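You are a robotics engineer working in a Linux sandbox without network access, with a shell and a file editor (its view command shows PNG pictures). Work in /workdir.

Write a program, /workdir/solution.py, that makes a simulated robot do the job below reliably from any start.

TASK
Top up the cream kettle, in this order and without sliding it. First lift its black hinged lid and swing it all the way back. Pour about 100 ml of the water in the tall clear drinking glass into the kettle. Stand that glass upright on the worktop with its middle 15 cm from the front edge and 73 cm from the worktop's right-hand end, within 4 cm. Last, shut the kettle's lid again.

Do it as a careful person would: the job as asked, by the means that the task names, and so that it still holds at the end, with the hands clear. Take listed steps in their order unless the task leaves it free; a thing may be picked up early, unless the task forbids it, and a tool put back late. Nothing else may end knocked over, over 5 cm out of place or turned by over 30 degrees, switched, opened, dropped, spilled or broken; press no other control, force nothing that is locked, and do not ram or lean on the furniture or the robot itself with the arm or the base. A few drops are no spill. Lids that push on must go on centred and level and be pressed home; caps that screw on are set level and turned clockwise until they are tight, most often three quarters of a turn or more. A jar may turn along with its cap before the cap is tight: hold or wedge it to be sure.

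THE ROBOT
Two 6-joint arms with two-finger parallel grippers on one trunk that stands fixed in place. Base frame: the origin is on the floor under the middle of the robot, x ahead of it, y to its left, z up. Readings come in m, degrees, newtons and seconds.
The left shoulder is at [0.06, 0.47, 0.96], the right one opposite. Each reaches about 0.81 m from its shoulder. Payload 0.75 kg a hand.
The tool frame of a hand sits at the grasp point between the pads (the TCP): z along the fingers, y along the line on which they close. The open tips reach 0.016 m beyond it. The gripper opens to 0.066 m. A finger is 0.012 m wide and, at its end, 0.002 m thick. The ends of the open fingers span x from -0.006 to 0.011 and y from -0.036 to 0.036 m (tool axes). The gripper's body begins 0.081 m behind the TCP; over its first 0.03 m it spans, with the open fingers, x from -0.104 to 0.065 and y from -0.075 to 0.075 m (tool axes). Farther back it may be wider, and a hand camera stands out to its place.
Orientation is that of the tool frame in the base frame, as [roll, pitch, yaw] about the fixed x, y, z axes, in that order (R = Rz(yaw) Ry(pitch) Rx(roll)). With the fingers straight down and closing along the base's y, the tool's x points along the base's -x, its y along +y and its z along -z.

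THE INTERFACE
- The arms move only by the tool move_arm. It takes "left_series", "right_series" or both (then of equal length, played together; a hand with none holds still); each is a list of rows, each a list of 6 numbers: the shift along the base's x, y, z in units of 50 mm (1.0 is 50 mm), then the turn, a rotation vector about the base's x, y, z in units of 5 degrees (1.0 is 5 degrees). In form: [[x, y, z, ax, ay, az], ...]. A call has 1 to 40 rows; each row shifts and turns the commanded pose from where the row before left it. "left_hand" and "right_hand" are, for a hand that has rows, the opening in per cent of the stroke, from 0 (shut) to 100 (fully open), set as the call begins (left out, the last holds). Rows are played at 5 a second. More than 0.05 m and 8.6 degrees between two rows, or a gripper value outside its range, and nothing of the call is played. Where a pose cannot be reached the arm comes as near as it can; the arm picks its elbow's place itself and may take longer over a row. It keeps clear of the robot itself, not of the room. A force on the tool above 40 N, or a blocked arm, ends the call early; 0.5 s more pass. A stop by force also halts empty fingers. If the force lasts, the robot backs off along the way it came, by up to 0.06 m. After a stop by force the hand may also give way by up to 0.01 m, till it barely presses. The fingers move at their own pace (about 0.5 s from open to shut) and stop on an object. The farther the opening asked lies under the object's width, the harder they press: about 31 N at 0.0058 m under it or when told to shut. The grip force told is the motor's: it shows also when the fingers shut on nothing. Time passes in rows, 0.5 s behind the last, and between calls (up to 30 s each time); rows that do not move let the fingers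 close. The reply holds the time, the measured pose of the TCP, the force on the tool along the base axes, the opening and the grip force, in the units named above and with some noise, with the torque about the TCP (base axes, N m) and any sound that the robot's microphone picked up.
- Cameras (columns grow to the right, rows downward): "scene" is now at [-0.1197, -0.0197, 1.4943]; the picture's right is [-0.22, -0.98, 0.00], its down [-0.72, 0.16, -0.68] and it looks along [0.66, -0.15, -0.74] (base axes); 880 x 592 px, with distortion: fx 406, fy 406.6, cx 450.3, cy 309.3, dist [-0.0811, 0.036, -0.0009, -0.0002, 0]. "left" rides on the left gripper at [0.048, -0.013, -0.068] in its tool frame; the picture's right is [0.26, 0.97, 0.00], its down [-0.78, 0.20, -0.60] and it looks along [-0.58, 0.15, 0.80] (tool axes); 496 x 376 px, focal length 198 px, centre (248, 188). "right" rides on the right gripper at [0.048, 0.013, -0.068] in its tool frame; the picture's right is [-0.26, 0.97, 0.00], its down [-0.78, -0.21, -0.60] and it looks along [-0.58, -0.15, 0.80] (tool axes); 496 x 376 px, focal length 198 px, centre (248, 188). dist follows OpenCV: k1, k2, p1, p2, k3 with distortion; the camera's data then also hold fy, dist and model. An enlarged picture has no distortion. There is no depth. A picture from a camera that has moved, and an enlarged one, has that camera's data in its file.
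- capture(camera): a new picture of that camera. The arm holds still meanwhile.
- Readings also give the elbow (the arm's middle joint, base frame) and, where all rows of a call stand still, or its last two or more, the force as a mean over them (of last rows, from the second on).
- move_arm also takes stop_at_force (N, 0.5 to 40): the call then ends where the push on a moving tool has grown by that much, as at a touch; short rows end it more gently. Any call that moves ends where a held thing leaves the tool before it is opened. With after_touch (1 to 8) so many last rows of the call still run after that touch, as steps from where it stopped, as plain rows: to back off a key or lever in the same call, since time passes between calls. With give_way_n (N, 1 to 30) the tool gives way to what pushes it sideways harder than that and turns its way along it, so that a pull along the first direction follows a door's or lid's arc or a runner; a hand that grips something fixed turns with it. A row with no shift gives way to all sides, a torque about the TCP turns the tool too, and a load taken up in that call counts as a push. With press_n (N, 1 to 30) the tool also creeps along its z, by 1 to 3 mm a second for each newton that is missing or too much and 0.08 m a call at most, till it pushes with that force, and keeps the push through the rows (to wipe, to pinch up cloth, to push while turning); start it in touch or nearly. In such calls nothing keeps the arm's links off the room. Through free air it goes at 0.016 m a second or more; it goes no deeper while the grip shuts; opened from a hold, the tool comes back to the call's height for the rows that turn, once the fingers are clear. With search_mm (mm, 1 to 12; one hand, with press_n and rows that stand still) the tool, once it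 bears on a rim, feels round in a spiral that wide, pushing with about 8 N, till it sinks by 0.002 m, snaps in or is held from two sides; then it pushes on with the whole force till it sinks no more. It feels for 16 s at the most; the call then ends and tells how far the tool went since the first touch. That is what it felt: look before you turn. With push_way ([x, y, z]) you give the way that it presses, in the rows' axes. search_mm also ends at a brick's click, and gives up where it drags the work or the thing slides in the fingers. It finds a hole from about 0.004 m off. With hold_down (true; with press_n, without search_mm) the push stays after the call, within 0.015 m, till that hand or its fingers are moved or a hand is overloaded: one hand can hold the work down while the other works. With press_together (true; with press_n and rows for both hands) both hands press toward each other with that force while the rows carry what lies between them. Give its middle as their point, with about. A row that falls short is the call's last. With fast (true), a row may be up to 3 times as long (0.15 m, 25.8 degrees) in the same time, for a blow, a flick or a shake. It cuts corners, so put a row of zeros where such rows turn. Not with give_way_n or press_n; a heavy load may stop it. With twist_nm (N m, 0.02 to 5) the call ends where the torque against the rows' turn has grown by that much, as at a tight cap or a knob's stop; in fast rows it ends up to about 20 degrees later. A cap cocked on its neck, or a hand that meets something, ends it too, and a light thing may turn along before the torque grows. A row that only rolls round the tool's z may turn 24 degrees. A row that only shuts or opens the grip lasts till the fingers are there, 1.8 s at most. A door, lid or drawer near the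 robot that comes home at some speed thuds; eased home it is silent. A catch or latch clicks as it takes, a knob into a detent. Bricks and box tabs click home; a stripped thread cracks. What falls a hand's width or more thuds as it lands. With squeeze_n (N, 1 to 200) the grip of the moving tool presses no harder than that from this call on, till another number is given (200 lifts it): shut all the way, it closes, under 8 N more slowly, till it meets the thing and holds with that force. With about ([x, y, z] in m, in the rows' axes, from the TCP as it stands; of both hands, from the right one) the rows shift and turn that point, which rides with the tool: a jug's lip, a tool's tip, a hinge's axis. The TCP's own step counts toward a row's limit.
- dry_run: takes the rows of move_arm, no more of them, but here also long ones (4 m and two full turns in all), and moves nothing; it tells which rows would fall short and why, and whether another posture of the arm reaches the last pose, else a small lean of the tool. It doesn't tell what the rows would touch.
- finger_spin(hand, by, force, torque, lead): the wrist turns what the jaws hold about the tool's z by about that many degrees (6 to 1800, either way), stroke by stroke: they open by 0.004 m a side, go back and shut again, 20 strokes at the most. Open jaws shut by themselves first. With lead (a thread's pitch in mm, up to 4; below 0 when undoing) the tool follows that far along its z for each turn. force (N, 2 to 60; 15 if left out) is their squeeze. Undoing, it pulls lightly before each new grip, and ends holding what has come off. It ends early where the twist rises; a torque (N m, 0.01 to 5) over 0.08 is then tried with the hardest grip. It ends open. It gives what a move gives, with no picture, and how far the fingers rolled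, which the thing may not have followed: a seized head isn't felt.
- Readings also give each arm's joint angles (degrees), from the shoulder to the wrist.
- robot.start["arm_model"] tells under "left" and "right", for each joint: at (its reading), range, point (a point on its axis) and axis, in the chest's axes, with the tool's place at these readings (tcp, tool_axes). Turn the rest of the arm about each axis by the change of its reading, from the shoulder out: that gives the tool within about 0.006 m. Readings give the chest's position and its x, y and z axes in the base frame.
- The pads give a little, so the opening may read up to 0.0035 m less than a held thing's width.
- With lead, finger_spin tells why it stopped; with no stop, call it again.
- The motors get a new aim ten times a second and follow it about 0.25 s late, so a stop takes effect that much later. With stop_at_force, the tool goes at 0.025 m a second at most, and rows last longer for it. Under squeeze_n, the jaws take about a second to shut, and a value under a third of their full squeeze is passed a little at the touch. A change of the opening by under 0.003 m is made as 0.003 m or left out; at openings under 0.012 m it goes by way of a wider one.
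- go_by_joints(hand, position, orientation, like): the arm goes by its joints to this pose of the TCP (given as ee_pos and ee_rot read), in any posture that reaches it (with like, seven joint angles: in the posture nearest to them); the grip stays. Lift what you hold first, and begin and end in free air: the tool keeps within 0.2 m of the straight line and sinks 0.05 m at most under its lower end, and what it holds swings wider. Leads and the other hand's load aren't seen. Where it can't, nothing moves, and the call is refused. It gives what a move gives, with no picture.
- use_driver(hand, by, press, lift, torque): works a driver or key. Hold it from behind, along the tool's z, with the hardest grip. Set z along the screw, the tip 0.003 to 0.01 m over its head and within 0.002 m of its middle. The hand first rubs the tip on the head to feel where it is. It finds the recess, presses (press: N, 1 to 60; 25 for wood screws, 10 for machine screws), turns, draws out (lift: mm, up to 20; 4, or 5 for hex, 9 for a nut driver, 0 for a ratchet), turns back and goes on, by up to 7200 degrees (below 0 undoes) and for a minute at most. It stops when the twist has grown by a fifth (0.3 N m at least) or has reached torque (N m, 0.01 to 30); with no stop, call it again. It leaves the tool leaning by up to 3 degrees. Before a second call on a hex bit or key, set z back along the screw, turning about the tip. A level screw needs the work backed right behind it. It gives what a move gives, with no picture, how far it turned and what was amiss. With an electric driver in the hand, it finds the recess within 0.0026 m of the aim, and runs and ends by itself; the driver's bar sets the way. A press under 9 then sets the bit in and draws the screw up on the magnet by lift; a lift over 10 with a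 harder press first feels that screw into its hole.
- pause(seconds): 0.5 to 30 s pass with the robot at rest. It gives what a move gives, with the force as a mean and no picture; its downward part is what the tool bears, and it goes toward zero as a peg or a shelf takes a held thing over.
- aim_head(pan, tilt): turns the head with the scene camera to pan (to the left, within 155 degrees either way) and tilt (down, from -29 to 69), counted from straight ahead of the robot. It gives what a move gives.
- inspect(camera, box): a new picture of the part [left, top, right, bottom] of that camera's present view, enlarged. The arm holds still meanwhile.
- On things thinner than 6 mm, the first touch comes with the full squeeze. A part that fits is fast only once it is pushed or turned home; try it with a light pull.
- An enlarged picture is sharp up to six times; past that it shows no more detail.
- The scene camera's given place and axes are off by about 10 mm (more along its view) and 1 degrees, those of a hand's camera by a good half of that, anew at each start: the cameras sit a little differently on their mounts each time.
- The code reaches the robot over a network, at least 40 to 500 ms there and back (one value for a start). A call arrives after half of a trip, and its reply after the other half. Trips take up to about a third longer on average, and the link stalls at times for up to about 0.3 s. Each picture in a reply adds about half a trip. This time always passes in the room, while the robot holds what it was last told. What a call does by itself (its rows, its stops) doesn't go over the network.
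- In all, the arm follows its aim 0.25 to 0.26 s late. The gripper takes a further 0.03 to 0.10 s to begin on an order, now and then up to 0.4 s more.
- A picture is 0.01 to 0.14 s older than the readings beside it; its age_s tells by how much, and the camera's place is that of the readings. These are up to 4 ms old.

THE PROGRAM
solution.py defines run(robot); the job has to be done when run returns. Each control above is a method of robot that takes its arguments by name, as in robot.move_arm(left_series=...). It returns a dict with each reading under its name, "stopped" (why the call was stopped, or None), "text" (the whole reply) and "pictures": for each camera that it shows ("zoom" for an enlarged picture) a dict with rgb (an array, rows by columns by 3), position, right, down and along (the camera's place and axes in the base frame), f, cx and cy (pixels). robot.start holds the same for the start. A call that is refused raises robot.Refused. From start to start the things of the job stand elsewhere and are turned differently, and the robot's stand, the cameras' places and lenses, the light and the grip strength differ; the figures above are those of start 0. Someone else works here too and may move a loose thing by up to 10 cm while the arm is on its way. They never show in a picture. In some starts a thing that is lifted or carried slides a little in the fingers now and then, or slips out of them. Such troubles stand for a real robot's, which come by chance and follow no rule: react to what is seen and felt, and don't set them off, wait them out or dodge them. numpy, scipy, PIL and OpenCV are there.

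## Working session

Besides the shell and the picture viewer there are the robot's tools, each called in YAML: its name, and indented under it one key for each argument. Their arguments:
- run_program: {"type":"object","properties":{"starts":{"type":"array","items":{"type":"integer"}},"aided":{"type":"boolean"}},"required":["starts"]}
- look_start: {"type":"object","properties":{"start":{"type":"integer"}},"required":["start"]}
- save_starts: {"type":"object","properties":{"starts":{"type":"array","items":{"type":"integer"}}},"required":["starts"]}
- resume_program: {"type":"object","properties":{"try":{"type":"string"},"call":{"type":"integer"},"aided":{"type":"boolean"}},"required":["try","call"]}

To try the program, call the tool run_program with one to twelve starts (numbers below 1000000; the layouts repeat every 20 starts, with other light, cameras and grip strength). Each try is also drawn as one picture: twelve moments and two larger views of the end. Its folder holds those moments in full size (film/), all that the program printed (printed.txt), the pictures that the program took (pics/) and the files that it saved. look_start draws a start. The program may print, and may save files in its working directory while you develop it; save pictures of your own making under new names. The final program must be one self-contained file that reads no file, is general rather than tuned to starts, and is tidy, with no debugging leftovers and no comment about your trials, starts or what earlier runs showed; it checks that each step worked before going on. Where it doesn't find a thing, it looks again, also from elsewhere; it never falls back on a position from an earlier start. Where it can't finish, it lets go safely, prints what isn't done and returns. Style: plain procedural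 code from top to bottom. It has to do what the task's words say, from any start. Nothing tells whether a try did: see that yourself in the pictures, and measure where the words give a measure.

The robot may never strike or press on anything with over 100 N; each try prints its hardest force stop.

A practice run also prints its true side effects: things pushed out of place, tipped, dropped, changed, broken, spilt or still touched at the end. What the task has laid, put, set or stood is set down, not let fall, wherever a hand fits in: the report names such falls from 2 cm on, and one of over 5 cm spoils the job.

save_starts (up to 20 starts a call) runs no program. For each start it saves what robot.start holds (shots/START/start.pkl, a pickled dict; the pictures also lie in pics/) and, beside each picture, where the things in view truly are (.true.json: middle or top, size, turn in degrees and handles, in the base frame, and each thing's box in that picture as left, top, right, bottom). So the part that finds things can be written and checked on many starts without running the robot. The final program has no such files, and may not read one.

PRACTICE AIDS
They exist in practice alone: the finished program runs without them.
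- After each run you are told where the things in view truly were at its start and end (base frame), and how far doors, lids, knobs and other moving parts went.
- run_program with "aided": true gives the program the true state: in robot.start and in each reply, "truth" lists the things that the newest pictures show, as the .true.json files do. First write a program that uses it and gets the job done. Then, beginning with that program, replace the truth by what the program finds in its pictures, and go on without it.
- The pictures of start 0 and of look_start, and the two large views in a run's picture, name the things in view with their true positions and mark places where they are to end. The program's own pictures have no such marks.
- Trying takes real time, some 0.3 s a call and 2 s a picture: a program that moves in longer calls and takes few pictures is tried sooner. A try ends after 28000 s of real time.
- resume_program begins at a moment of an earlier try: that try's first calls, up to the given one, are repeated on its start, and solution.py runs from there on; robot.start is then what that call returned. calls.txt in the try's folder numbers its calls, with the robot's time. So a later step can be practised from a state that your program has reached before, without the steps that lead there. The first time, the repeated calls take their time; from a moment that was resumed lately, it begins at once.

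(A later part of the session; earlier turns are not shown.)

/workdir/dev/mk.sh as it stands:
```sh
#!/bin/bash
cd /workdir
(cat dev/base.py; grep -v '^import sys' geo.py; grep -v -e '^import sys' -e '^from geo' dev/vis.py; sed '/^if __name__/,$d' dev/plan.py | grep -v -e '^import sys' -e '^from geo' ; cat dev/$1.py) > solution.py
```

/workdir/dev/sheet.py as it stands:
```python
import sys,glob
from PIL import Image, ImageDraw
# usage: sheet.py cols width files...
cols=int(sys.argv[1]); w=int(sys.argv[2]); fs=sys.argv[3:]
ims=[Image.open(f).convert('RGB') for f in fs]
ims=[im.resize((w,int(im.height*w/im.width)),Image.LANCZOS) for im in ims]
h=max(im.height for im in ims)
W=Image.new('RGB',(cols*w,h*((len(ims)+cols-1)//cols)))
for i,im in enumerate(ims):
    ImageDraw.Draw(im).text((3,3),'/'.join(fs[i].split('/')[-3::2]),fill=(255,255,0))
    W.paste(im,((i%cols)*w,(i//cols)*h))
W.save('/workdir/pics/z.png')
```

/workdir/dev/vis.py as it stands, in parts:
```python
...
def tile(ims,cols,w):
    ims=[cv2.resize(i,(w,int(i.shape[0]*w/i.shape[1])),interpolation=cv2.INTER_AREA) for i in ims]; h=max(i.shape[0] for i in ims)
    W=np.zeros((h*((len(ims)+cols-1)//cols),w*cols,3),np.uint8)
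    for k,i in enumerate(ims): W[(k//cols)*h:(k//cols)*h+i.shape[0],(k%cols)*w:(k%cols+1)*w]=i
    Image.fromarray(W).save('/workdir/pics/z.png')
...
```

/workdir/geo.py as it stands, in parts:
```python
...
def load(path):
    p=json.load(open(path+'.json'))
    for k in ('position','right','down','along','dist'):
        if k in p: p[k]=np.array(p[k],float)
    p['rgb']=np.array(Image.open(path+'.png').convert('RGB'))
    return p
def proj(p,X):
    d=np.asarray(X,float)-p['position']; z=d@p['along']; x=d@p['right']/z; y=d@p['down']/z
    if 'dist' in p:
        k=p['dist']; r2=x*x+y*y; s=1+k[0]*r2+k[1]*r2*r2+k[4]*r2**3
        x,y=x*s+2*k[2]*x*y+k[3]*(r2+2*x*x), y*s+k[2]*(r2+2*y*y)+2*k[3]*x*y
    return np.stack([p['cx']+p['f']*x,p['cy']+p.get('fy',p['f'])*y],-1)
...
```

```bash
cd /workdir && python3 dev/sheet.py 4 480 runs/005_start0/pics/{003_zoom,015_right,018_right,020_right}.png $(ls runs/005_start1/pics/003_zoom.png) $(ls runs/005_start1/pics/*_right.png | tail -3) runs/005_start3/pics/003_zoom.png $(ls runs/005_start3/pics/*_right.png | tail -3) && ls runs/005_start1/pics runs/005_start3/pics | tr '\n' ' '
```

```text
runs/005_start1/pics: 000_left.json 000_left.png 000_right.json 000_right.png 000_scene.json 000_scene.png 001_zoom.json 001_zoom.png 002_zoom.json 002_zoom.png 003_zoom.json 003_zoom.png 005_right.json 005_right.png 006_zoom.json 006_zoom.png 009_right.json 009_right.png 010_zoom.json 010_zoom.png 011_zoom.json 011_zoom.png 015_right.json 015_right.png 017_right.json 017_right.png 019_right.json 019_right.png 020_zoom.json 020_zoom.png 021_zoom.json 021_zoom.png  runs/005_start3/pics: 000_left.json 000_left.png 000_right.json 000_right.png 000_scene.json 000_scene.png 001_zoom.json 001_zoom.png 002_zoom.json 002_zoom.png 003_zoom.json 003_zoom.png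 005_right.json 005_right.png 006_zoom.json 006_zoom.png 008_right.json 008_right.png 009_zoom.json 009_zoom.png 011_zoom.json 011_zoom.png 014_right.json 014_right.png 017_right.json 017_right.png 019_right.json 019_right.png 020_zoom.json 020_zoom.png 021_zoom.json 021_zoom.png 
```

View /workdir/pics/z.png

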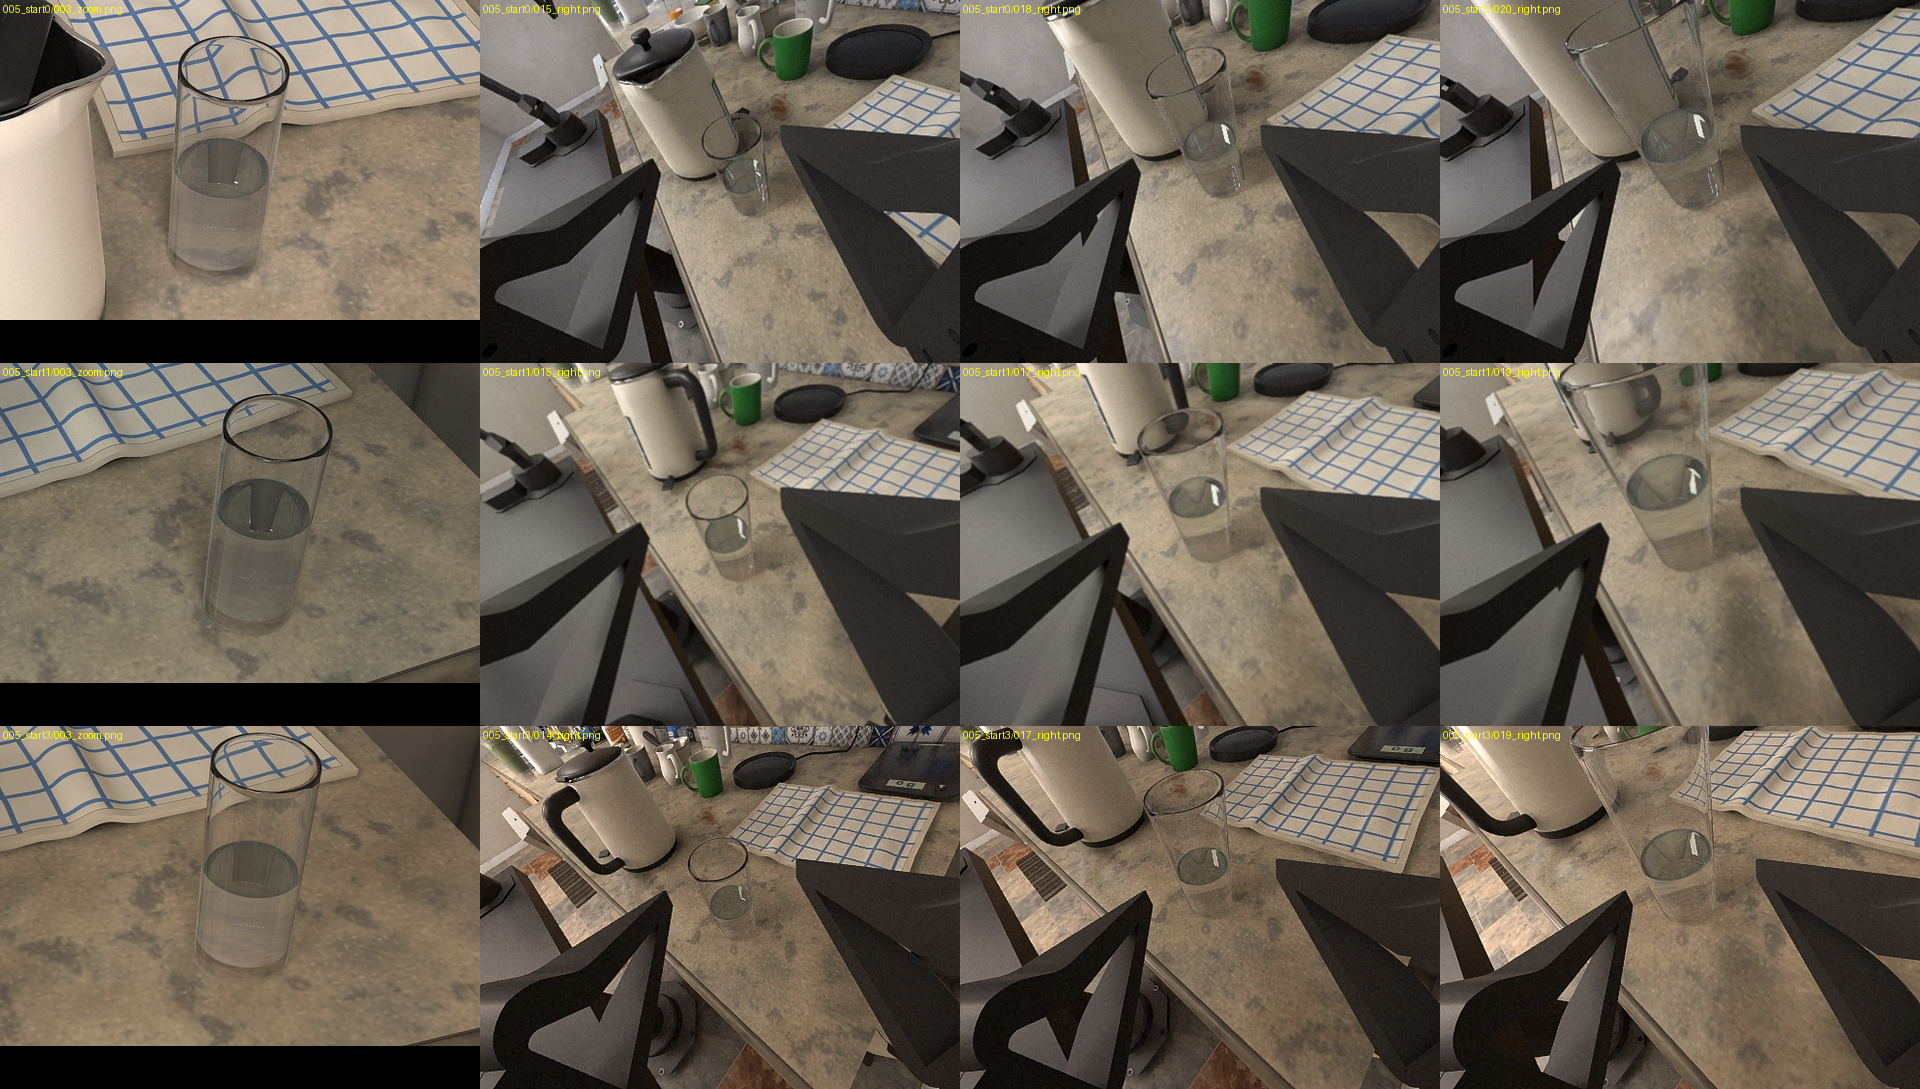

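```bash
cd /workdir
python3 - <<'E'
import sys; sys.path[:0]=['/workdir','/workdir/dev']
from vis import *
ims=[]
for s in (0,3,7,11):
    p=load(f'shots/{s}/pics/000_scene'); T=json.load(open(f'shots/{s}/pics/000_scene.true.json'))['things']
    top=[t for t in T if t['name']=='deep worktop'][0]['top']; e,r=top[0]-.38,top[1]-.7
    # rectified top view: rows = x from far to near, cols = y from left to right
    xs=e+np.linspace(.8,-.35,575); ys=r+np.linspace(1.3,-.4,850)
    X=np.stack(np.broadcast_arrays(xs[:,None],ys[None],.91),-1)
    uv=proj(p,X).astype(np.float32); im=cv2.remap(p['rgb'],uv,None,cv2.INTER_LINEAR)
    for d in np.arange(0,.71,.1): cv2.line(im,(0,int((.8-d)*500)),(850,int((.8-d)*500)),(255,0,0),1)
    for d in np.arange(0,1.3,.1): cv2.line(im,(int((1.3-d)*500),0),(int((1.3-d)*500),575),(255,0,0) if d>0 else (0,255,0),1)
    ims.append(im)
tile(ims,2,850)
E
```

```text
(no output)
```

View /workdir/pics/z.png

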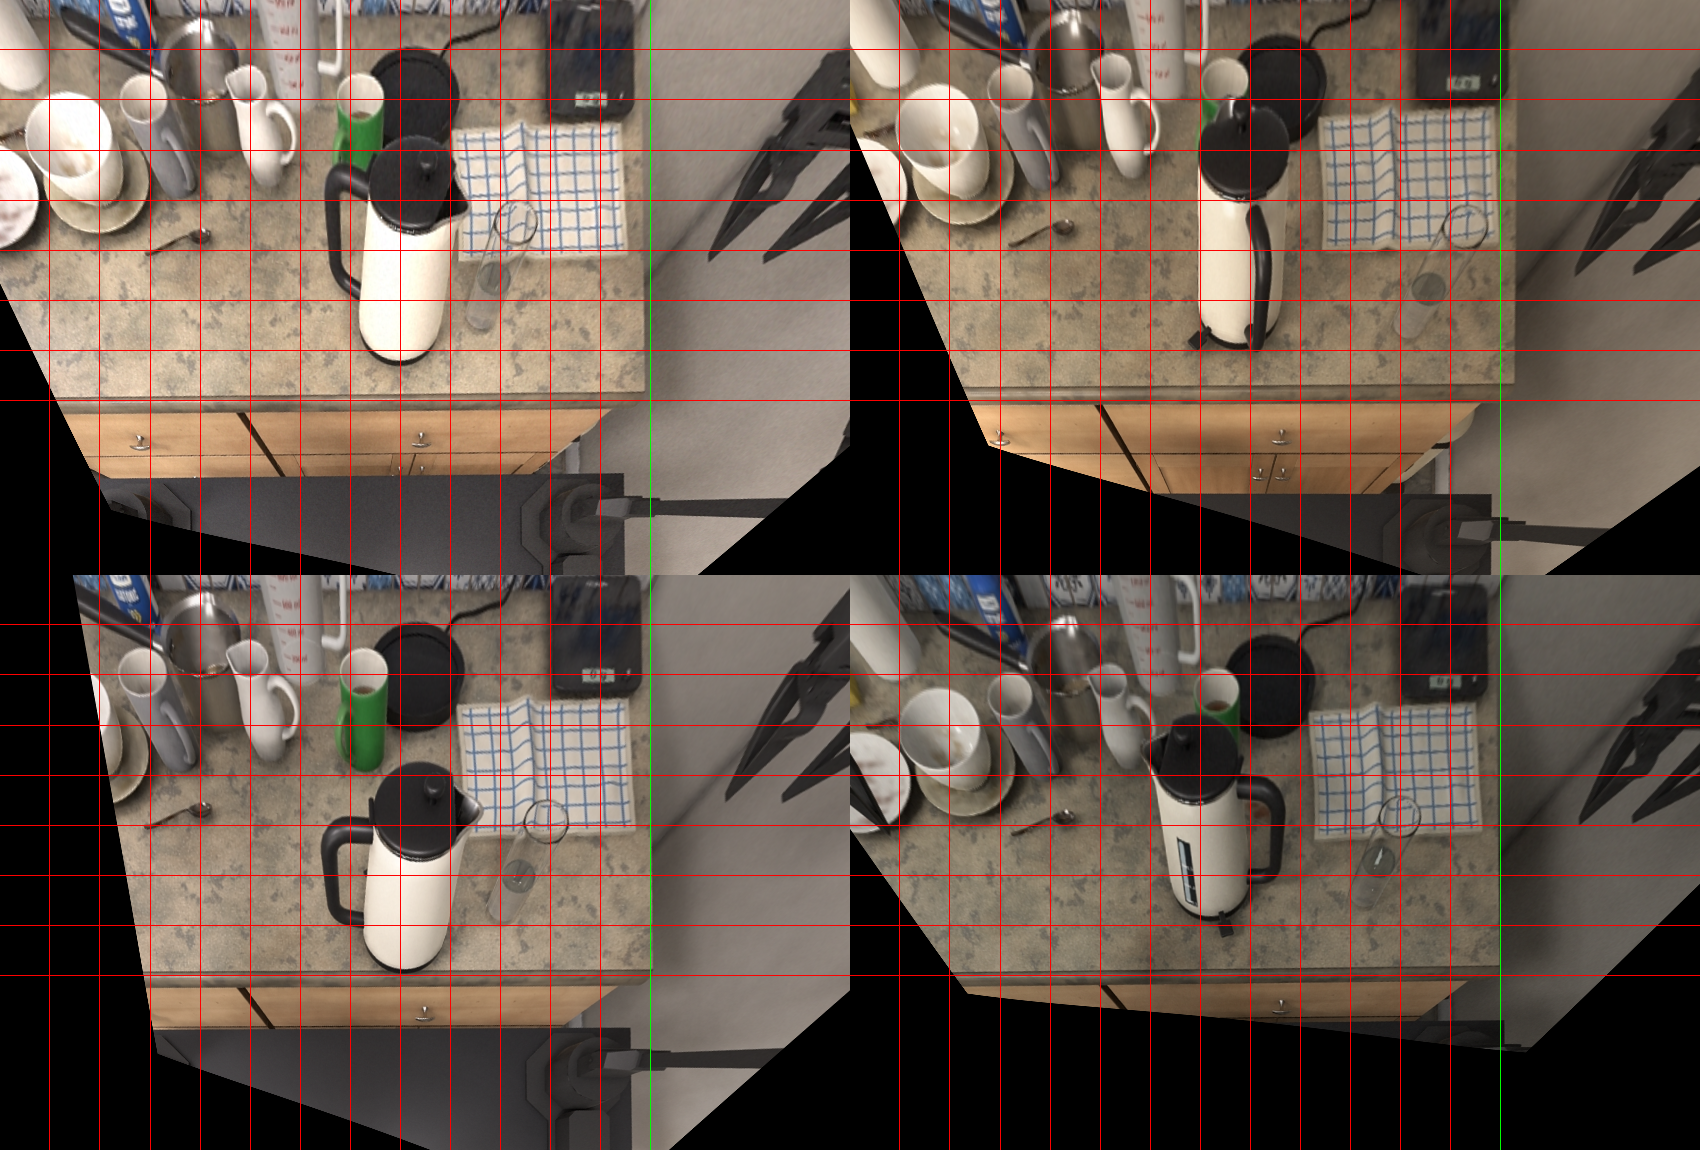

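```bash
mkdir -p /workdir/src && cd /workdir
cat > src/a_head.py <<'E'
"""Top up the kettle from the tall glass, stand the glass at its place, shut the lid."""
import cv2
import numpy as np
from scipy.spatial.transform import Rotation

X, Y, Z = np.eye(3)
HANDS = ("left", "right")
OTHER = {"left": "right", "right": "left"}

# The job
POUR_ML = 100.0
GOAL_FROM_EDGE = 0.15
GOAL_FROM_END = 0.73
WORKTOP_Z = 0.91

# The kettle, in its own frame: origin under its axis, x toward the handle
RIM_Z = 0.196
HINGE = np.array([0.0585, 0.0, 0.199])
KNOB = np.array([-0.016, 0.0, 0.222])
LID_OPEN = 82.0

# The glass
GLASS_H = 0.15
GLASS_R = 0.0315
BORE_R = 0.029
FLOOR_H = 0.013
LOW_GRIP = 0.09
HIGH_GRIP = 0.127
GRIP_PITCH = 20.0

# The arms
SHOULDER = {"left": np.array([0.06, 0.47, 0.96]), "right": np.array([0.06, -0.47, 0.96])}
INWARD = {"left": -1, "right": 1}
UPPER_ARM, FOREARM, WRIST_TO_TCP, ARM_BEND = 0.3059, 0.300, 0.1998, 11.25
JOINT_LOW = np.array([-175, -104, 2, -175, -105, -175])
JOINT_HIGH = np.array([175, 70, 178, 175, 126, 175])


class Trouble(Exception):
    """A step cannot be finished."""


# ---------------------------------------------------------------- geometry

def unit(v):
    v = np.asarray(v, float)
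    return v / (np.linalg.norm(v, axis=-1, keepdims=True) + 1e-12)


def rotation(vector):
    """Rotation matrices for rotation vectors in degrees."""
    vector = np.radians(np.asarray(vector, float))
    return Rotation.from_rotvec(vector.reshape(-1, 3)).as_matrix().reshape(vector.shape + (3,))


def turn(axis, degrees):
    return rotation(np.asarray(degrees, float)[..., None] * axis)


def flip(R):
    return np.swapaxes(R, -1, -2)


def turn_between(A, B):
    """The rotation vectors, in degrees, that take the axes A to the axes B."""
    D = B @ flip(A)
    return np.degrees(Rotation.from_matrix(D.reshape(-1, 3, 3)).as_rotvec()).reshape(D.shape[:-1])


def apply(R, v):
    return (R @ np.asarray(v, float)[..., None])[..., 0]


def grid(*axes):
    return np.stack(np.meshgrid(*axes, indexing="ij"), -1).reshape(-1, len(axes))


def bearing(v):
    return np.degrees(np.arctan2(v[..., 1], v[..., 0]))


def tool_axes(azimuth, pitch):
    """Fingers pointing to the azimuth and down by the pitch, with the hand camera on top."""
    return turn(Z, azimuth) @ turn(Y, 90 + np.asarray(pitch)) @ turn(Z, 180)


# ---------------------------------------------------------------- arm model

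def arm_pose(hand, q):
    side = INWARD[hand]
    swing = turn(Z, side * q[0])
    fore = swing @ turn(Y, q[1] + q[2])
    R = fore @ turn(Z, side * q[3]) @ turn(Y, q[4]) @ turn(Z, side * q[5])
    elbow = SHOULDER[hand] + swing @ turn(Y, q[1] + ARM_BEND) @ Z * UPPER_ARM
    return elbow + fore[:, 2] * FOREARM + R[:, 2] * WRIST_TO_TCP, R


def arm_joints(hand, p, R):
    """Joint angles for both wrist postures, the elbow, the wrist and the reach to spare."""
    side = INWARD[hand]
    wrist = p - R[..., 2] * WRIST_TO_TCP
    w = wrist - SHOULDER[hand]
    spare = UPPER_ARM + FOREARM - np.linalg.norm(w, axis=-1)
    d = UPPER_ARM + FOREARM - np.clip(spare, 1e-4, 0.55)
    swing = bearing(w)
    lean = np.degrees(np.arctan2(np.hypot(w[..., 0], w[..., 1]), w[..., 2])
                      - np.arccos((UPPER_ARM ** 2 + d ** 2 - FOREARM ** 2) / (2 * UPPER_ARM * d)))
    fold = np.degrees(np.arccos((d ** 2 - UPPER_ARM ** 2 - FOREARM ** 2) / (2 * UPPER_ARM * FOREARM)))
    upper = turn(Z, swing) @ turn(Y, lean)
    W = flip(upper @ turn(Y, fold)) @ R
    bend = np.degrees(np.arccos(np.clip(W[..., 2, 2], -1, 1)))
    q = [np.stack([side * swing, lean - ARM_BEND, fold + ARM_BEND, side * bearing(s * W[..., 2]), s * bend,
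                   side * bearing(s * W[..., 2, :] * [-1, 1, 1])], -1) for s in (1, -1)]
    return np.array(q), SHOULDER[hand] + upper[..., 2] * UPPER_ARM, wrist, spare


def ease(hand, p, R):
    """For paths p[..., step, 3] and both wrist postures: the least margin, in degrees or
    millimetres, to a joint's limit, to the straight wrist and to the full reach."""
    q, _, _, spare = arm_joints(hand, p, R)
    q = np.degrees(np.unwrap(np.radians(q), axis=-2))
    to_limit = np.minimum(q - JOINT_LOW, JOINT_HIGH - q).min(-1)
    return np.minimum(np.minimum(to_limit, 1.5 * (np.abs(q[..., 4]) - 10)), 1000 * spare).min(-1)


def hand_balls(opening):
    """Balls (x, y, z, radius) in the tool frame that fill the gripper."""
    finger = [(-.001, .001, .013, .003), (.007, .001, .013, .003), (-.003, .003, 0, .004), (.009, .003, 0, .004),
              (-.006, .005, -.015, .005), (.012, .005, -.015, .005), (-.011, .008, -.03, .007),
              (.017, .008, -.03, .007), (-.016, .012, -.05, .011), (.024, .012, -.05, .011),
              (-.012, .012, -.07, .013), (.02, .012, -.07, .013)]
    balls = [(x, s * (opening / 2 + y), z, r) for s in (1, -1) for x, y, z, r in finger]
    balls += [(x, y, -.096, .019) for x in (-.018, .018) for y in (-.06, -.03, 0, .03, .06)]
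    balls += [(-.087, 0, -.116, .031), (-.05, 0, -.125, .022), (.052, 0, -.072, .022),
              (0, 0, -.145, .04), (0, 0, -.2, .045)]
    return np.array(balls)


def loaded_balls(hold):
    """The same for a gripper with the glass in it; hold is the glass's pose in the tool frame."""
    glass = [(0, 0, z, GLASS_R) for z in (0.035, 0.06, 0.09, 0.115)]
    glass += [(*(turn(Z, a) @ X * 0.026)[:2], z, 0.007) for a in range(0, 360, 45) for z in (0.006, 0.144)]
    glass = np.array(glass)
    glass[:, :3] = hold[0] + glass[:, :3] @ hold[1].T
    return np.vstack([hand_balls(2 * GLASS_R), glass])


def arm_balls(hand, p, R, balls):
    """Middles and radii of the balls that fill the hand and the forearm at these poses."""
    _, elbow, wrist, _ = arm_joints(hand, p, R)
    part = np.array([[0.2], [0.4], [0.6], [0.8]])
    fore = wrist[..., None, :] * (1 - part) + elbow[..., None, :] * part
    middles = np.concatenate([p[..., None, :] + balls[:, :3] @ flip(R), fore], -2)
    return middles.astype(np.float32), np.r_[balls[:, 3], [0.04] * 4]


# ---------------------------------------------------------------- room model

def to_corner(a, b):
    return np.hypot(np.maximum(a, 0), np.maximum(b, 0)) + np.minimum(np.maximum(a, b), 0)


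def to_segment(P, a, b):
    d = np.subtract(b, a)
    t = np.clip((P - a) @ d / (d @ d), 0, 1)
    return np.linalg.norm(P - a - t[..., None] * d, axis=-1)


def to_body(P):
    """Distance from points in the kettle's frame to its body, spout, handle and switch."""
    d = to_corner(np.hypot(P[..., 0], P[..., 1]) - (0.082 - 0.112 * P[..., 2]), P[..., 2] - RIM_Z)
    for a, b, r in (([-.05, 0, .18], [-.074, 0, .188], .011), ([.06, 0, .177], [.113, 0, .179], .012),
                    ([.123, 0, .168], [.127, 0, .05], .013), ([.04, -.07, .022], [.055, -.1, .022], .018)):
        d = np.minimum(d, to_segment(P, a, b) - r)
    return d


def to_lid(P, angle, with_knob=True):
    cos, sin = np.cos(np.radians(angle)), np.sin(np.radians(angle))
    x, y, z = P[..., 0] - HINGE[0], P[..., 1], P[..., 2] - HINGE[2]
    u, v = x * cos - z * sin + HINGE[0], x * sin + z * cos
    out = np.hypot(u, y)
    dome = 0.009 - 0.006 * np.minimum(out / 0.059, 1) ** 2
    d = to_corner(np.maximum(out - 0.059, -0.038 - u), np.maximum(-0.003 - v, v - dome))
    if with_knob:
        d = np.minimum(d, np.sqrt((u - KNOB[0]) ** 2 + y ** 2 + (v - 0.02) ** 2) - 0.012)
    return d


def to_room(room, P):
    """Distance to the standing glass, the worktop, the crockery at its back and the wall cabinet."""
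    back, up = P[..., 0] - room["edge"], P[..., 2] - WORKTOP_Z
    d = np.minimum(to_corner(0.33 - back, up - 0.11), to_corner(0.45 - back, up - 0.3))
    d = np.minimum(d, np.minimum(up + 0.012, to_corner(0.34 - back, 0.48 - up)))
    if room["glass"] is not None:
        off = P - room["glass"]
        d = np.minimum(d, to_corner(np.hypot(off[..., 0], off[..., 1]) - GLASS_R, off[..., 2] - GLASS_H))
    return d


def in_kettle(room, P):
    return (P - room["kettle"]) @ turn(Z, room["yaw"])


def gaps(room, hand, p, R, balls, others=()):
    """The arm's least distance to everything known, in millimetres, at each pose."""
    P, r = arm_balls(hand, p, R, balls)
    K = in_kettle(room, P)
    d = np.minimum(np.minimum(to_body(K), to_lid(K, room["lid"])), to_room(room, P))
    for middle, radius in others:
        d = np.minimum(d, np.linalg.norm(P - middle, axis=-1) - radius)
    return 1000 * (d - r).min(-1)
E
cat > src/b_plan.py <<'E'


# ---------------------------------------------------------------- planning

def best_of(ease_of, gap_of, bonus, need_gap, enough_ease=20):
    """Picks among candidate paths. ease_of is [posture, candidate]; gap_of(indices) gives the
    candidates' least gaps. Returns the score, the candidate and the wrist posture, or None."""
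    margin = ease_of.max(0)
    hope = np.where(margin > 2, np.minimum(margin, enough_ease) + bonus, -np.inf)
    order = np.argsort(-hope)[:np.isfinite(hope).sum()]
    best = None
    for part in np.array_split(order, len(order) // 60 + 1):
        if not len(part) or (best and best[0] >= hope[part[0]]):
            break
        gap = gap_of(part)
        score = np.where(gap > 0, hope[part] - 30 * np.maximum(1 - gap / need_gap, 0), -np.inf)
        if np.isfinite(score.max()) and (not best or score.max() > best[0]):
            i = part[score.argmax()]
            best = (score.max(), i, ease_of[:, i].argmax())
    return best


def only(ease_of, posture):
    """Rules out the other wrist posture, unless posture is None."""
    if posture is not None:
        ease_of[1 - posture] = -np.inf
    return ease_of


def knob_path(room, shut_axes, angles):
    """Tool poses that ride on the knob; shut_axes are the tool's axes with the lid shut."""
    K = turn(Z, room["yaw"])
    R = turn(K[:, 1], angles) @ shut_axes[..., None, :, :]
    p = room["kettle"] + (HINGE + turn(Y, angles) @ (KNOB - HINGE)) @ K.T
    return np.broadcast_to(p, R.shape[:-1]), R


def drawn_back(p, R, back, up):
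    return p - R[..., 2] * back + Z * up


def plan_lid(room, hand):
    """How this hand can take the knob and swing the lid: (score, hand, axes, posture) or None."""
    options = grid(bearing(room["kettle"] - SHOULDER[hand]) + np.arange(-70, 71, 4.), np.arange(12, 45, 4.))
    axes = tool_axes(*options.T)
    angles = np.r_[0, 0, np.linspace(0, LID_OPEN + 2, 8), LID_OPEN]
    p, R = knob_path(room, axes, angles)
    p = drawn_back(p, R, np.r_[0.06, 0.03, [0] * 8, 0.06][:, None], np.r_[0.035, 0.02, [0] * 9][:, None])

    def gap_of(i):
        P, r = arm_balls(hand, p[i], R[i], hand_balls(0.021))
        K = in_kettle(room, P)
        d = np.minimum(to_body(K) - 0.004, to_lid(K, angles[:, None], False))
        return 1000 * (np.minimum(d, to_room(room, P) - 0.02) - r).min((1, 2))

    best = best_of(ease(hand, p, R), gap_of, -0.3 * np.abs(options[:, 1] - 22), 4)
    return best and (best[0], hand, axes[best[1]], best[2])


def side_hold(height):
    """Pose of the glass in the tool frame when it is gripped from the side at this height."""
    R = tool_axes(0, GRIP_PITCH)
    return -R.T @ Z * height, R.T


def carrying(hold, foot, axes):
    """The tool pose that puts the held glass's foot and axes here."""
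    R = axes @ hold[1].T
    return foot - R @ hold[0], R


def pour_path(room, hold, option, tilts):
    """Tool poses that bring the lip over the kettle while tilting the glass."""
    azimuth, side, skew, from_lid, lip_z, out, up = (np.asarray(option)[..., k, None] for k in range(7))
    tilt_axis = turn(Z, azimuth + skew)[..., 0]
    foot_way = side[..., None] * np.cross(Z, tilt_axis)
    tip = turn(tilt_axis, side * tilts)
    way_to_go = np.clip(1 - np.asarray(tilts) / 58, 0, 1)[:, None]
    lip = (room["kettle"] + Z * (RIM_Z + lip_z[..., None]) - turn(Z, room["yaw"])[:, 0] * from_lid[..., None]
           + foot_way * (0.012 + out[..., None] * way_to_go ** 2) + Z * up[..., None] * way_to_go)
    return carrying(hold, lip - apply(tip, Z * GLASS_H - foot_way * GLASS_R), tip @ turn(Z, azimuth))


def plan_pour(room, hand, hold, posture=None):
    """How this hand can pour: (score, hand, option, posture) or None."""
    azimuths = bearing(room["kettle"] - SHOULDER[hand]) + INWARD[hand] * np.arange(10, 76, 8.)
    options = np.array([(*o, *start) for o in grid(azimuths, (1, -1), (-20, 0, 20), (0.008, 0.018), (0.05, 0.065))
                        for start in ((0.0, 0.14), (0.07, 0.09), (0.13, 0.03))])
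    p, R = pour_path(room, hold, options, np.array([0, 10, 20, 30, 40, 50, 60, 72, 86]))
    bonus = -0.1 * np.abs(options[:, 2]) - 200 * options[:, 3] - 200 * options[:, 4] - 10 * options[:, 5]
    best = best_of(only(ease(hand, p, R), posture),
                   lambda i: gaps(room, hand, p[i], R[i], loaded_balls(hold)).min(1), bonus, 25)
    return best and (best[0], hand, options[best[1]], best[2])


def side_path(foot, azimuth, height, lift):
    """Poses from which the hand looks at a standing glass, at the grip, and with the glass lifted."""
    R = tool_axes(azimuth, GRIP_PITCH)[..., None, :, :]
    way = turn(Z, azimuth)[..., None, :, 0]
    back, up = np.array([[0.1, 0.05, 0, 0], [0.15 - height, 0.005, 0, lift]])[..., None]
    p = foot[..., None, :] + Z * (height + up) - way * back
    return p, np.broadcast_to(R, p.shape + (3,))


def plan_side_grip(room, hand, foot, height, posture=None):
    """The azimuth from which this hand takes or leaves a glass on the worktop, and the posture."""
    offsets = np.arange(0, 76, 5.)
    azimuths = bearing(foot - SHOULDER[hand]) + INWARD[hand] * offsets
    p, R = side_path(foot, azimuths, height, 0.06)
    bare = {**room, "glass": None}
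    best = best_of(only(ease(hand, p, R), posture),
                   lambda i: gaps(bare, hand, p[i], R[i], hand_balls(0.066)).min(1),
                   -0.05 * np.abs(offsets - 30), 30)
    return best and (azimuths[best[1]], best[2])


def plan_route(room, hand, posture, start, end, balls, others=()):
    """A smooth path between two poses that is easy for the arm and clear of the room.
    Its turns stray from the shortest only about the vertical, so a glass stays upright."""
    dice = np.random.default_rng(0)
    size = np.repeat([0, 0.15, 0.4, 0.7, 1.0], [1, 60, 150, 200, 200])[:, None, None]
    bends = (dice.normal(size=(len(size), 2, 4)) + [-0.3, 0, 0.6, 0]) * [0.1, 0.07, 0.1, 25] * size

    def paths(i, steps):
        t = np.linspace(0, 1, steps)[:, None]
        stray = np.hstack([t * (1 - t) ** 2, t ** 2 * (1 - t)]) * 6 @ bends[i]
        return (start[0] + t * (end[0] - start[0]) + stray[..., :3],
                turn(Z, stray[..., 3]) @ rotation(t * turn_between(start[1], end[1])) @ start[1])

    p, R = paths(slice(None), 25)
    length = np.linalg.norm(np.diff(p, axis=1), axis=-1).sum(1)
    wanted = np.full(p.shape[:2], 40.0)
    for pose in (start, end):
        there = gaps(room, hand, *pose, balls, others)
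        wanted = np.minimum(wanted, there + 250 * np.linalg.norm(p - pose[0], axis=-1))
    best = best_of(only(ease(hand, p[:, 1:], R[:, 1:]), posture),
                   lambda i: (gaps(room, hand, p[i], R[i], balls, others) - wanted[i]).min(1) + 25,
                   -15 * length - 0.02 * np.abs(bends[:, :, 3]).sum(1), 25)
    return best and paths(best[1], 60)


def parked(hand, q):
    """The joints with the arm folded up out of the way and the wrist left as it is."""
    return np.r_[5, -40, 110, q[3:]]
E
cat > dev/t_plan.py <<'E'
import sys,json,time
exec(open('/workdir/src/a_head.py').read()+open('/workdir/src/b_plan.py').read())
np.set_printoptions(suppress=True,precision=3,linewidth=200)
def rooms():
    for s in range(20):
        T=json.load(open(f'/workdir/shots/{s}/pics/000_scene.true.json'))['things']; g=lambda n:[t for t in T if t['name']==n][0]
        top=g('deep worktop')['top']
        yield s,dict(kettle=np.r_[g('kettle lid')['centre'][:2],.91],yaw=g('kettle')['yaw'],glass=np.r_[g('tall glass')['centre'][:2],.91],edge=top[0]-.38,end=top[1]-.7,lid=0)
if __name__=='__main__':
  for s,room in rooms():
    t=time.time(); out=[]
    L=[plan_lid(room,h) for h in HANDS]
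    out.append([l and round(l[0]) for l in L])
    r2={**room,'lid':82,'glass':None}; hold=side_hold(LOW_GRIP)
    for h in HANDS:
        P=plan_pour(r2,h,hold)
        if P:
            p,R=pour_path(r2,hold,P[2],np.linspace(0,86,20)); out.append((h[0],round(P[0]),P[2],P[3],round(ease(h,p,R)[P[3]]),round(gaps(r2,h,p,R,loaded_balls(hold)).min())))
    goal=np.array([room['edge']+.15,room['end']+.73,.91])
    print(s,room['yaw'],*out,plan_side_grip(r2,'right',room['glass'],LOW_GRIP),plan_side_grip(r2,'left',goal,LOW_GRIP),round(time.time()-t,1))
E
python3 dev/t_plan.py | sed 's/np.int64//g; s/np.float64//g; s/array//g'
```

```text
0 68.0 [13, None] ('r', 3, ([ 55.226,  -1.   , -20.   ,   0.008,   0.065,   0.07 ,   0.09 ]), (0), 28, 29) ((59.42745640318974), (0)) ((-70.10090754621223), (0)) 0.1
1 -70.0 [None, 19] ('l', 3, ([-71.406,  -1.   , -20.   ,   0.008,   0.065,   0.07 ,   0.09 ]), (1), 24, 28) ((51.732295189943045), (0)) ((-74.11859600341785), (0)) 0.2
2 -24.0 [None, 19] ('l', 1, ([-69.108,  -1.   , -20.   ,   0.018,   0.065,   0.07 ,   0.09 ]), (1), 20, 26) ('r', -2, ([79.468,  1.   ,  0.   ,  0.018,  0.065,  0.07 ,  0.09 ]), (1), 31, 21) ((52.166345822082455), (0)) ((-69.28940686250036), (0)) 0.1
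3 -165.0 [13, 19] ('l', -16, ([-60.001,   1.   ,  20.   ,   0.018,   0.05 ,   0.07 ,   0.09 ]), (0), 15, 13) ((43.7332721345479), (0)) ((-66.6561084159669), (0)) 0.1
4 27.0 [19, None] ('l', -3, ([-84.85 ,  -1.   ,   0.   ,   0.018,   0.065,   0.07 ,   0.09 ]), (1), 29, 20) ('r', -1, ([73.745,  1.   , 20.   ,  0.018,  0.065,  0.07 ,  0.09 ]), (1), 19, 25) ((72.80506887679583), (0)) ((-69.28940686250036), (0)) 0.2
5 -107.0 [None, 19] ('l', 3, ([-70.636,   1.   ,  20.   ,   0.008,   0.065,   0.07 ,   0.09 ]), (0), 22, 28) ((54.168323581293876), (0)) ((-70.10090754621223), (0)) 0.1
6 21.0 [9, None] ('l', 0, ([-86.333,  -1.   ,   0.   ,   0.018,   0.065,   0.07 ,   0.09 ]), (1), 33, 23) ('r', 1, ([62.44 ,  1.   , 20.   ,  0.008,  0.065,  0.07 ,  0.09 ]), (1), 21, 23) ((54.00983106627318), (0)) ((-66.6561084159669), (0)) 0.1
7 92.0 [19, 10] ('r', 3, ([ 97.038,  -1.   , -20.   ,   0.008,   0.065,   0.07 ,   0.09 ]), (0), 25, 26) ((61.181403270629005), (0)) ((-74.11859600341785), (0)) 0.1
8 20.0 [19, None] ('l', -2, ([-84.757,  -1.   ,   0.   ,   0.018,   0.065,   0.07 ,   0.09 ]), (1), 31, 21) ('r', -2, ([88.682,  1.   ,  0.   ,  0.018,  0.065,  0.   ,  0.14 ]), (1), 25, 20) ((46.29208587696624), (0)) ((-74.23610153906999), (0)) 0.1
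9 19.0 [19, 2] ('l', 0, ([-89.707,  -1.   ,   0.   ,   0.018,   0.065,   0.07 ,   0.09 ]), (1), 32, 23) ('r', -1, ([92.082,  1.   ,  0.   ,  0.018,  0.065,  0.07 ,  0.09 ]), (1), 22, 21) ((60.93332861166637), (0)) ((-74.11859600341785), (0)) 0.1
10 133.0 [19, 19] ('r', 1, ([ 87.624,  -1.   , -20.   ,   0.018,   0.065,   0.07 ,   0.09 ]), (0), 20, 26) ((58.840507615332186), (0)) ((-69.28940686250036), (0)) 0.2
11 -104.0 [19, 19] ('l', 3, ([-66.968,   1.   ,  20.   ,   0.008,   0.065,   0.07 ,   0.09 ]), (0), 26, 28) ((62.49325458452631), (0)) ((-69.28940686250036), (0)) 0.1
12 79.0 [16, None] ('r', 3, ([ 52.032,  -1.   , -20.   ,   0.008,   0.065,   0.07 ,   0.09 ]), (0), 30, 29) ((44.5259390610557), (0)) ((-66.6561084159669), (0)) 0.1
13 -156.0 [19, -9] ('l', -1, ([-65.453,   1.   ,  20.   ,   0.018,   0.065,   0.07 ,   0.09 ]), (0), 29, 23) ((70.64137095894881), (0)) ((-69.28940686250036), (0)) 0.2
14 96.0 [19, 3] ('r', 3, ([ 63.69 ,  -1.   , -20.   ,   0.008,   0.065,   0.07 ,   0.09 ]), (0), 29, 30) ((51.1697866088649), (0)) ((-65.39479584498704), (0)) 0.1
15 104.0 [19, None] ('r', 0, ([ 62.195,  -1.   , -20.   ,   0.018,   0.065,   0.07 ,   0.09 ]), (0), 19, 28) ((61.79668168023351), (0)) ((-62.12499844038752), (0)) 0.1
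16 -142.0 [19, None] ('l', -5, ([-54.94 ,   1.   ,  20.   ,   0.018,   0.065,   0.07 ,   0.09 ]), (0), 17, 22) ((57.63160471455091), (0)) ((-66.6561084159669), (0)) 0.1
17 135.0 [None, 19] ('r', -3, ([ 49.028,  -1.   , -20.   ,   0.018,   0.065,   0.07 ,   0.09 ]), (0), 37, 21) ((58.763528674352855), (0)) ((-66.6561084159669), (0)) 0.1
18 68.0 [19, None] ('r', 3, ([73.069,  1.   , 20.   ,  0.008,  0.065,  0.07 ,  0.09 ]), (1), 21, 28) ((65.16383829461253), (0)) ((-69.28940686250036), (0)) 0.1
19 -95.0 [None, 19] ('l', 3, ([-69.999,   1.   ,  20.   ,   0.008,   0.065,   0.07 ,   0.09 ]), (0), 32, 29) ((52.143761755647375), (0)) ((-66.6561084159669), (0)) 0.1
```

```bash
cd /workdir && python3 dev/sheet.py 2 880 runs/005_start0/pics/{003_zoom,021_zoom}.png runs/005_start1/pics/020_zoom.png runs/005_start3/pics/020_zoom.png
```

```text
(no output)
```

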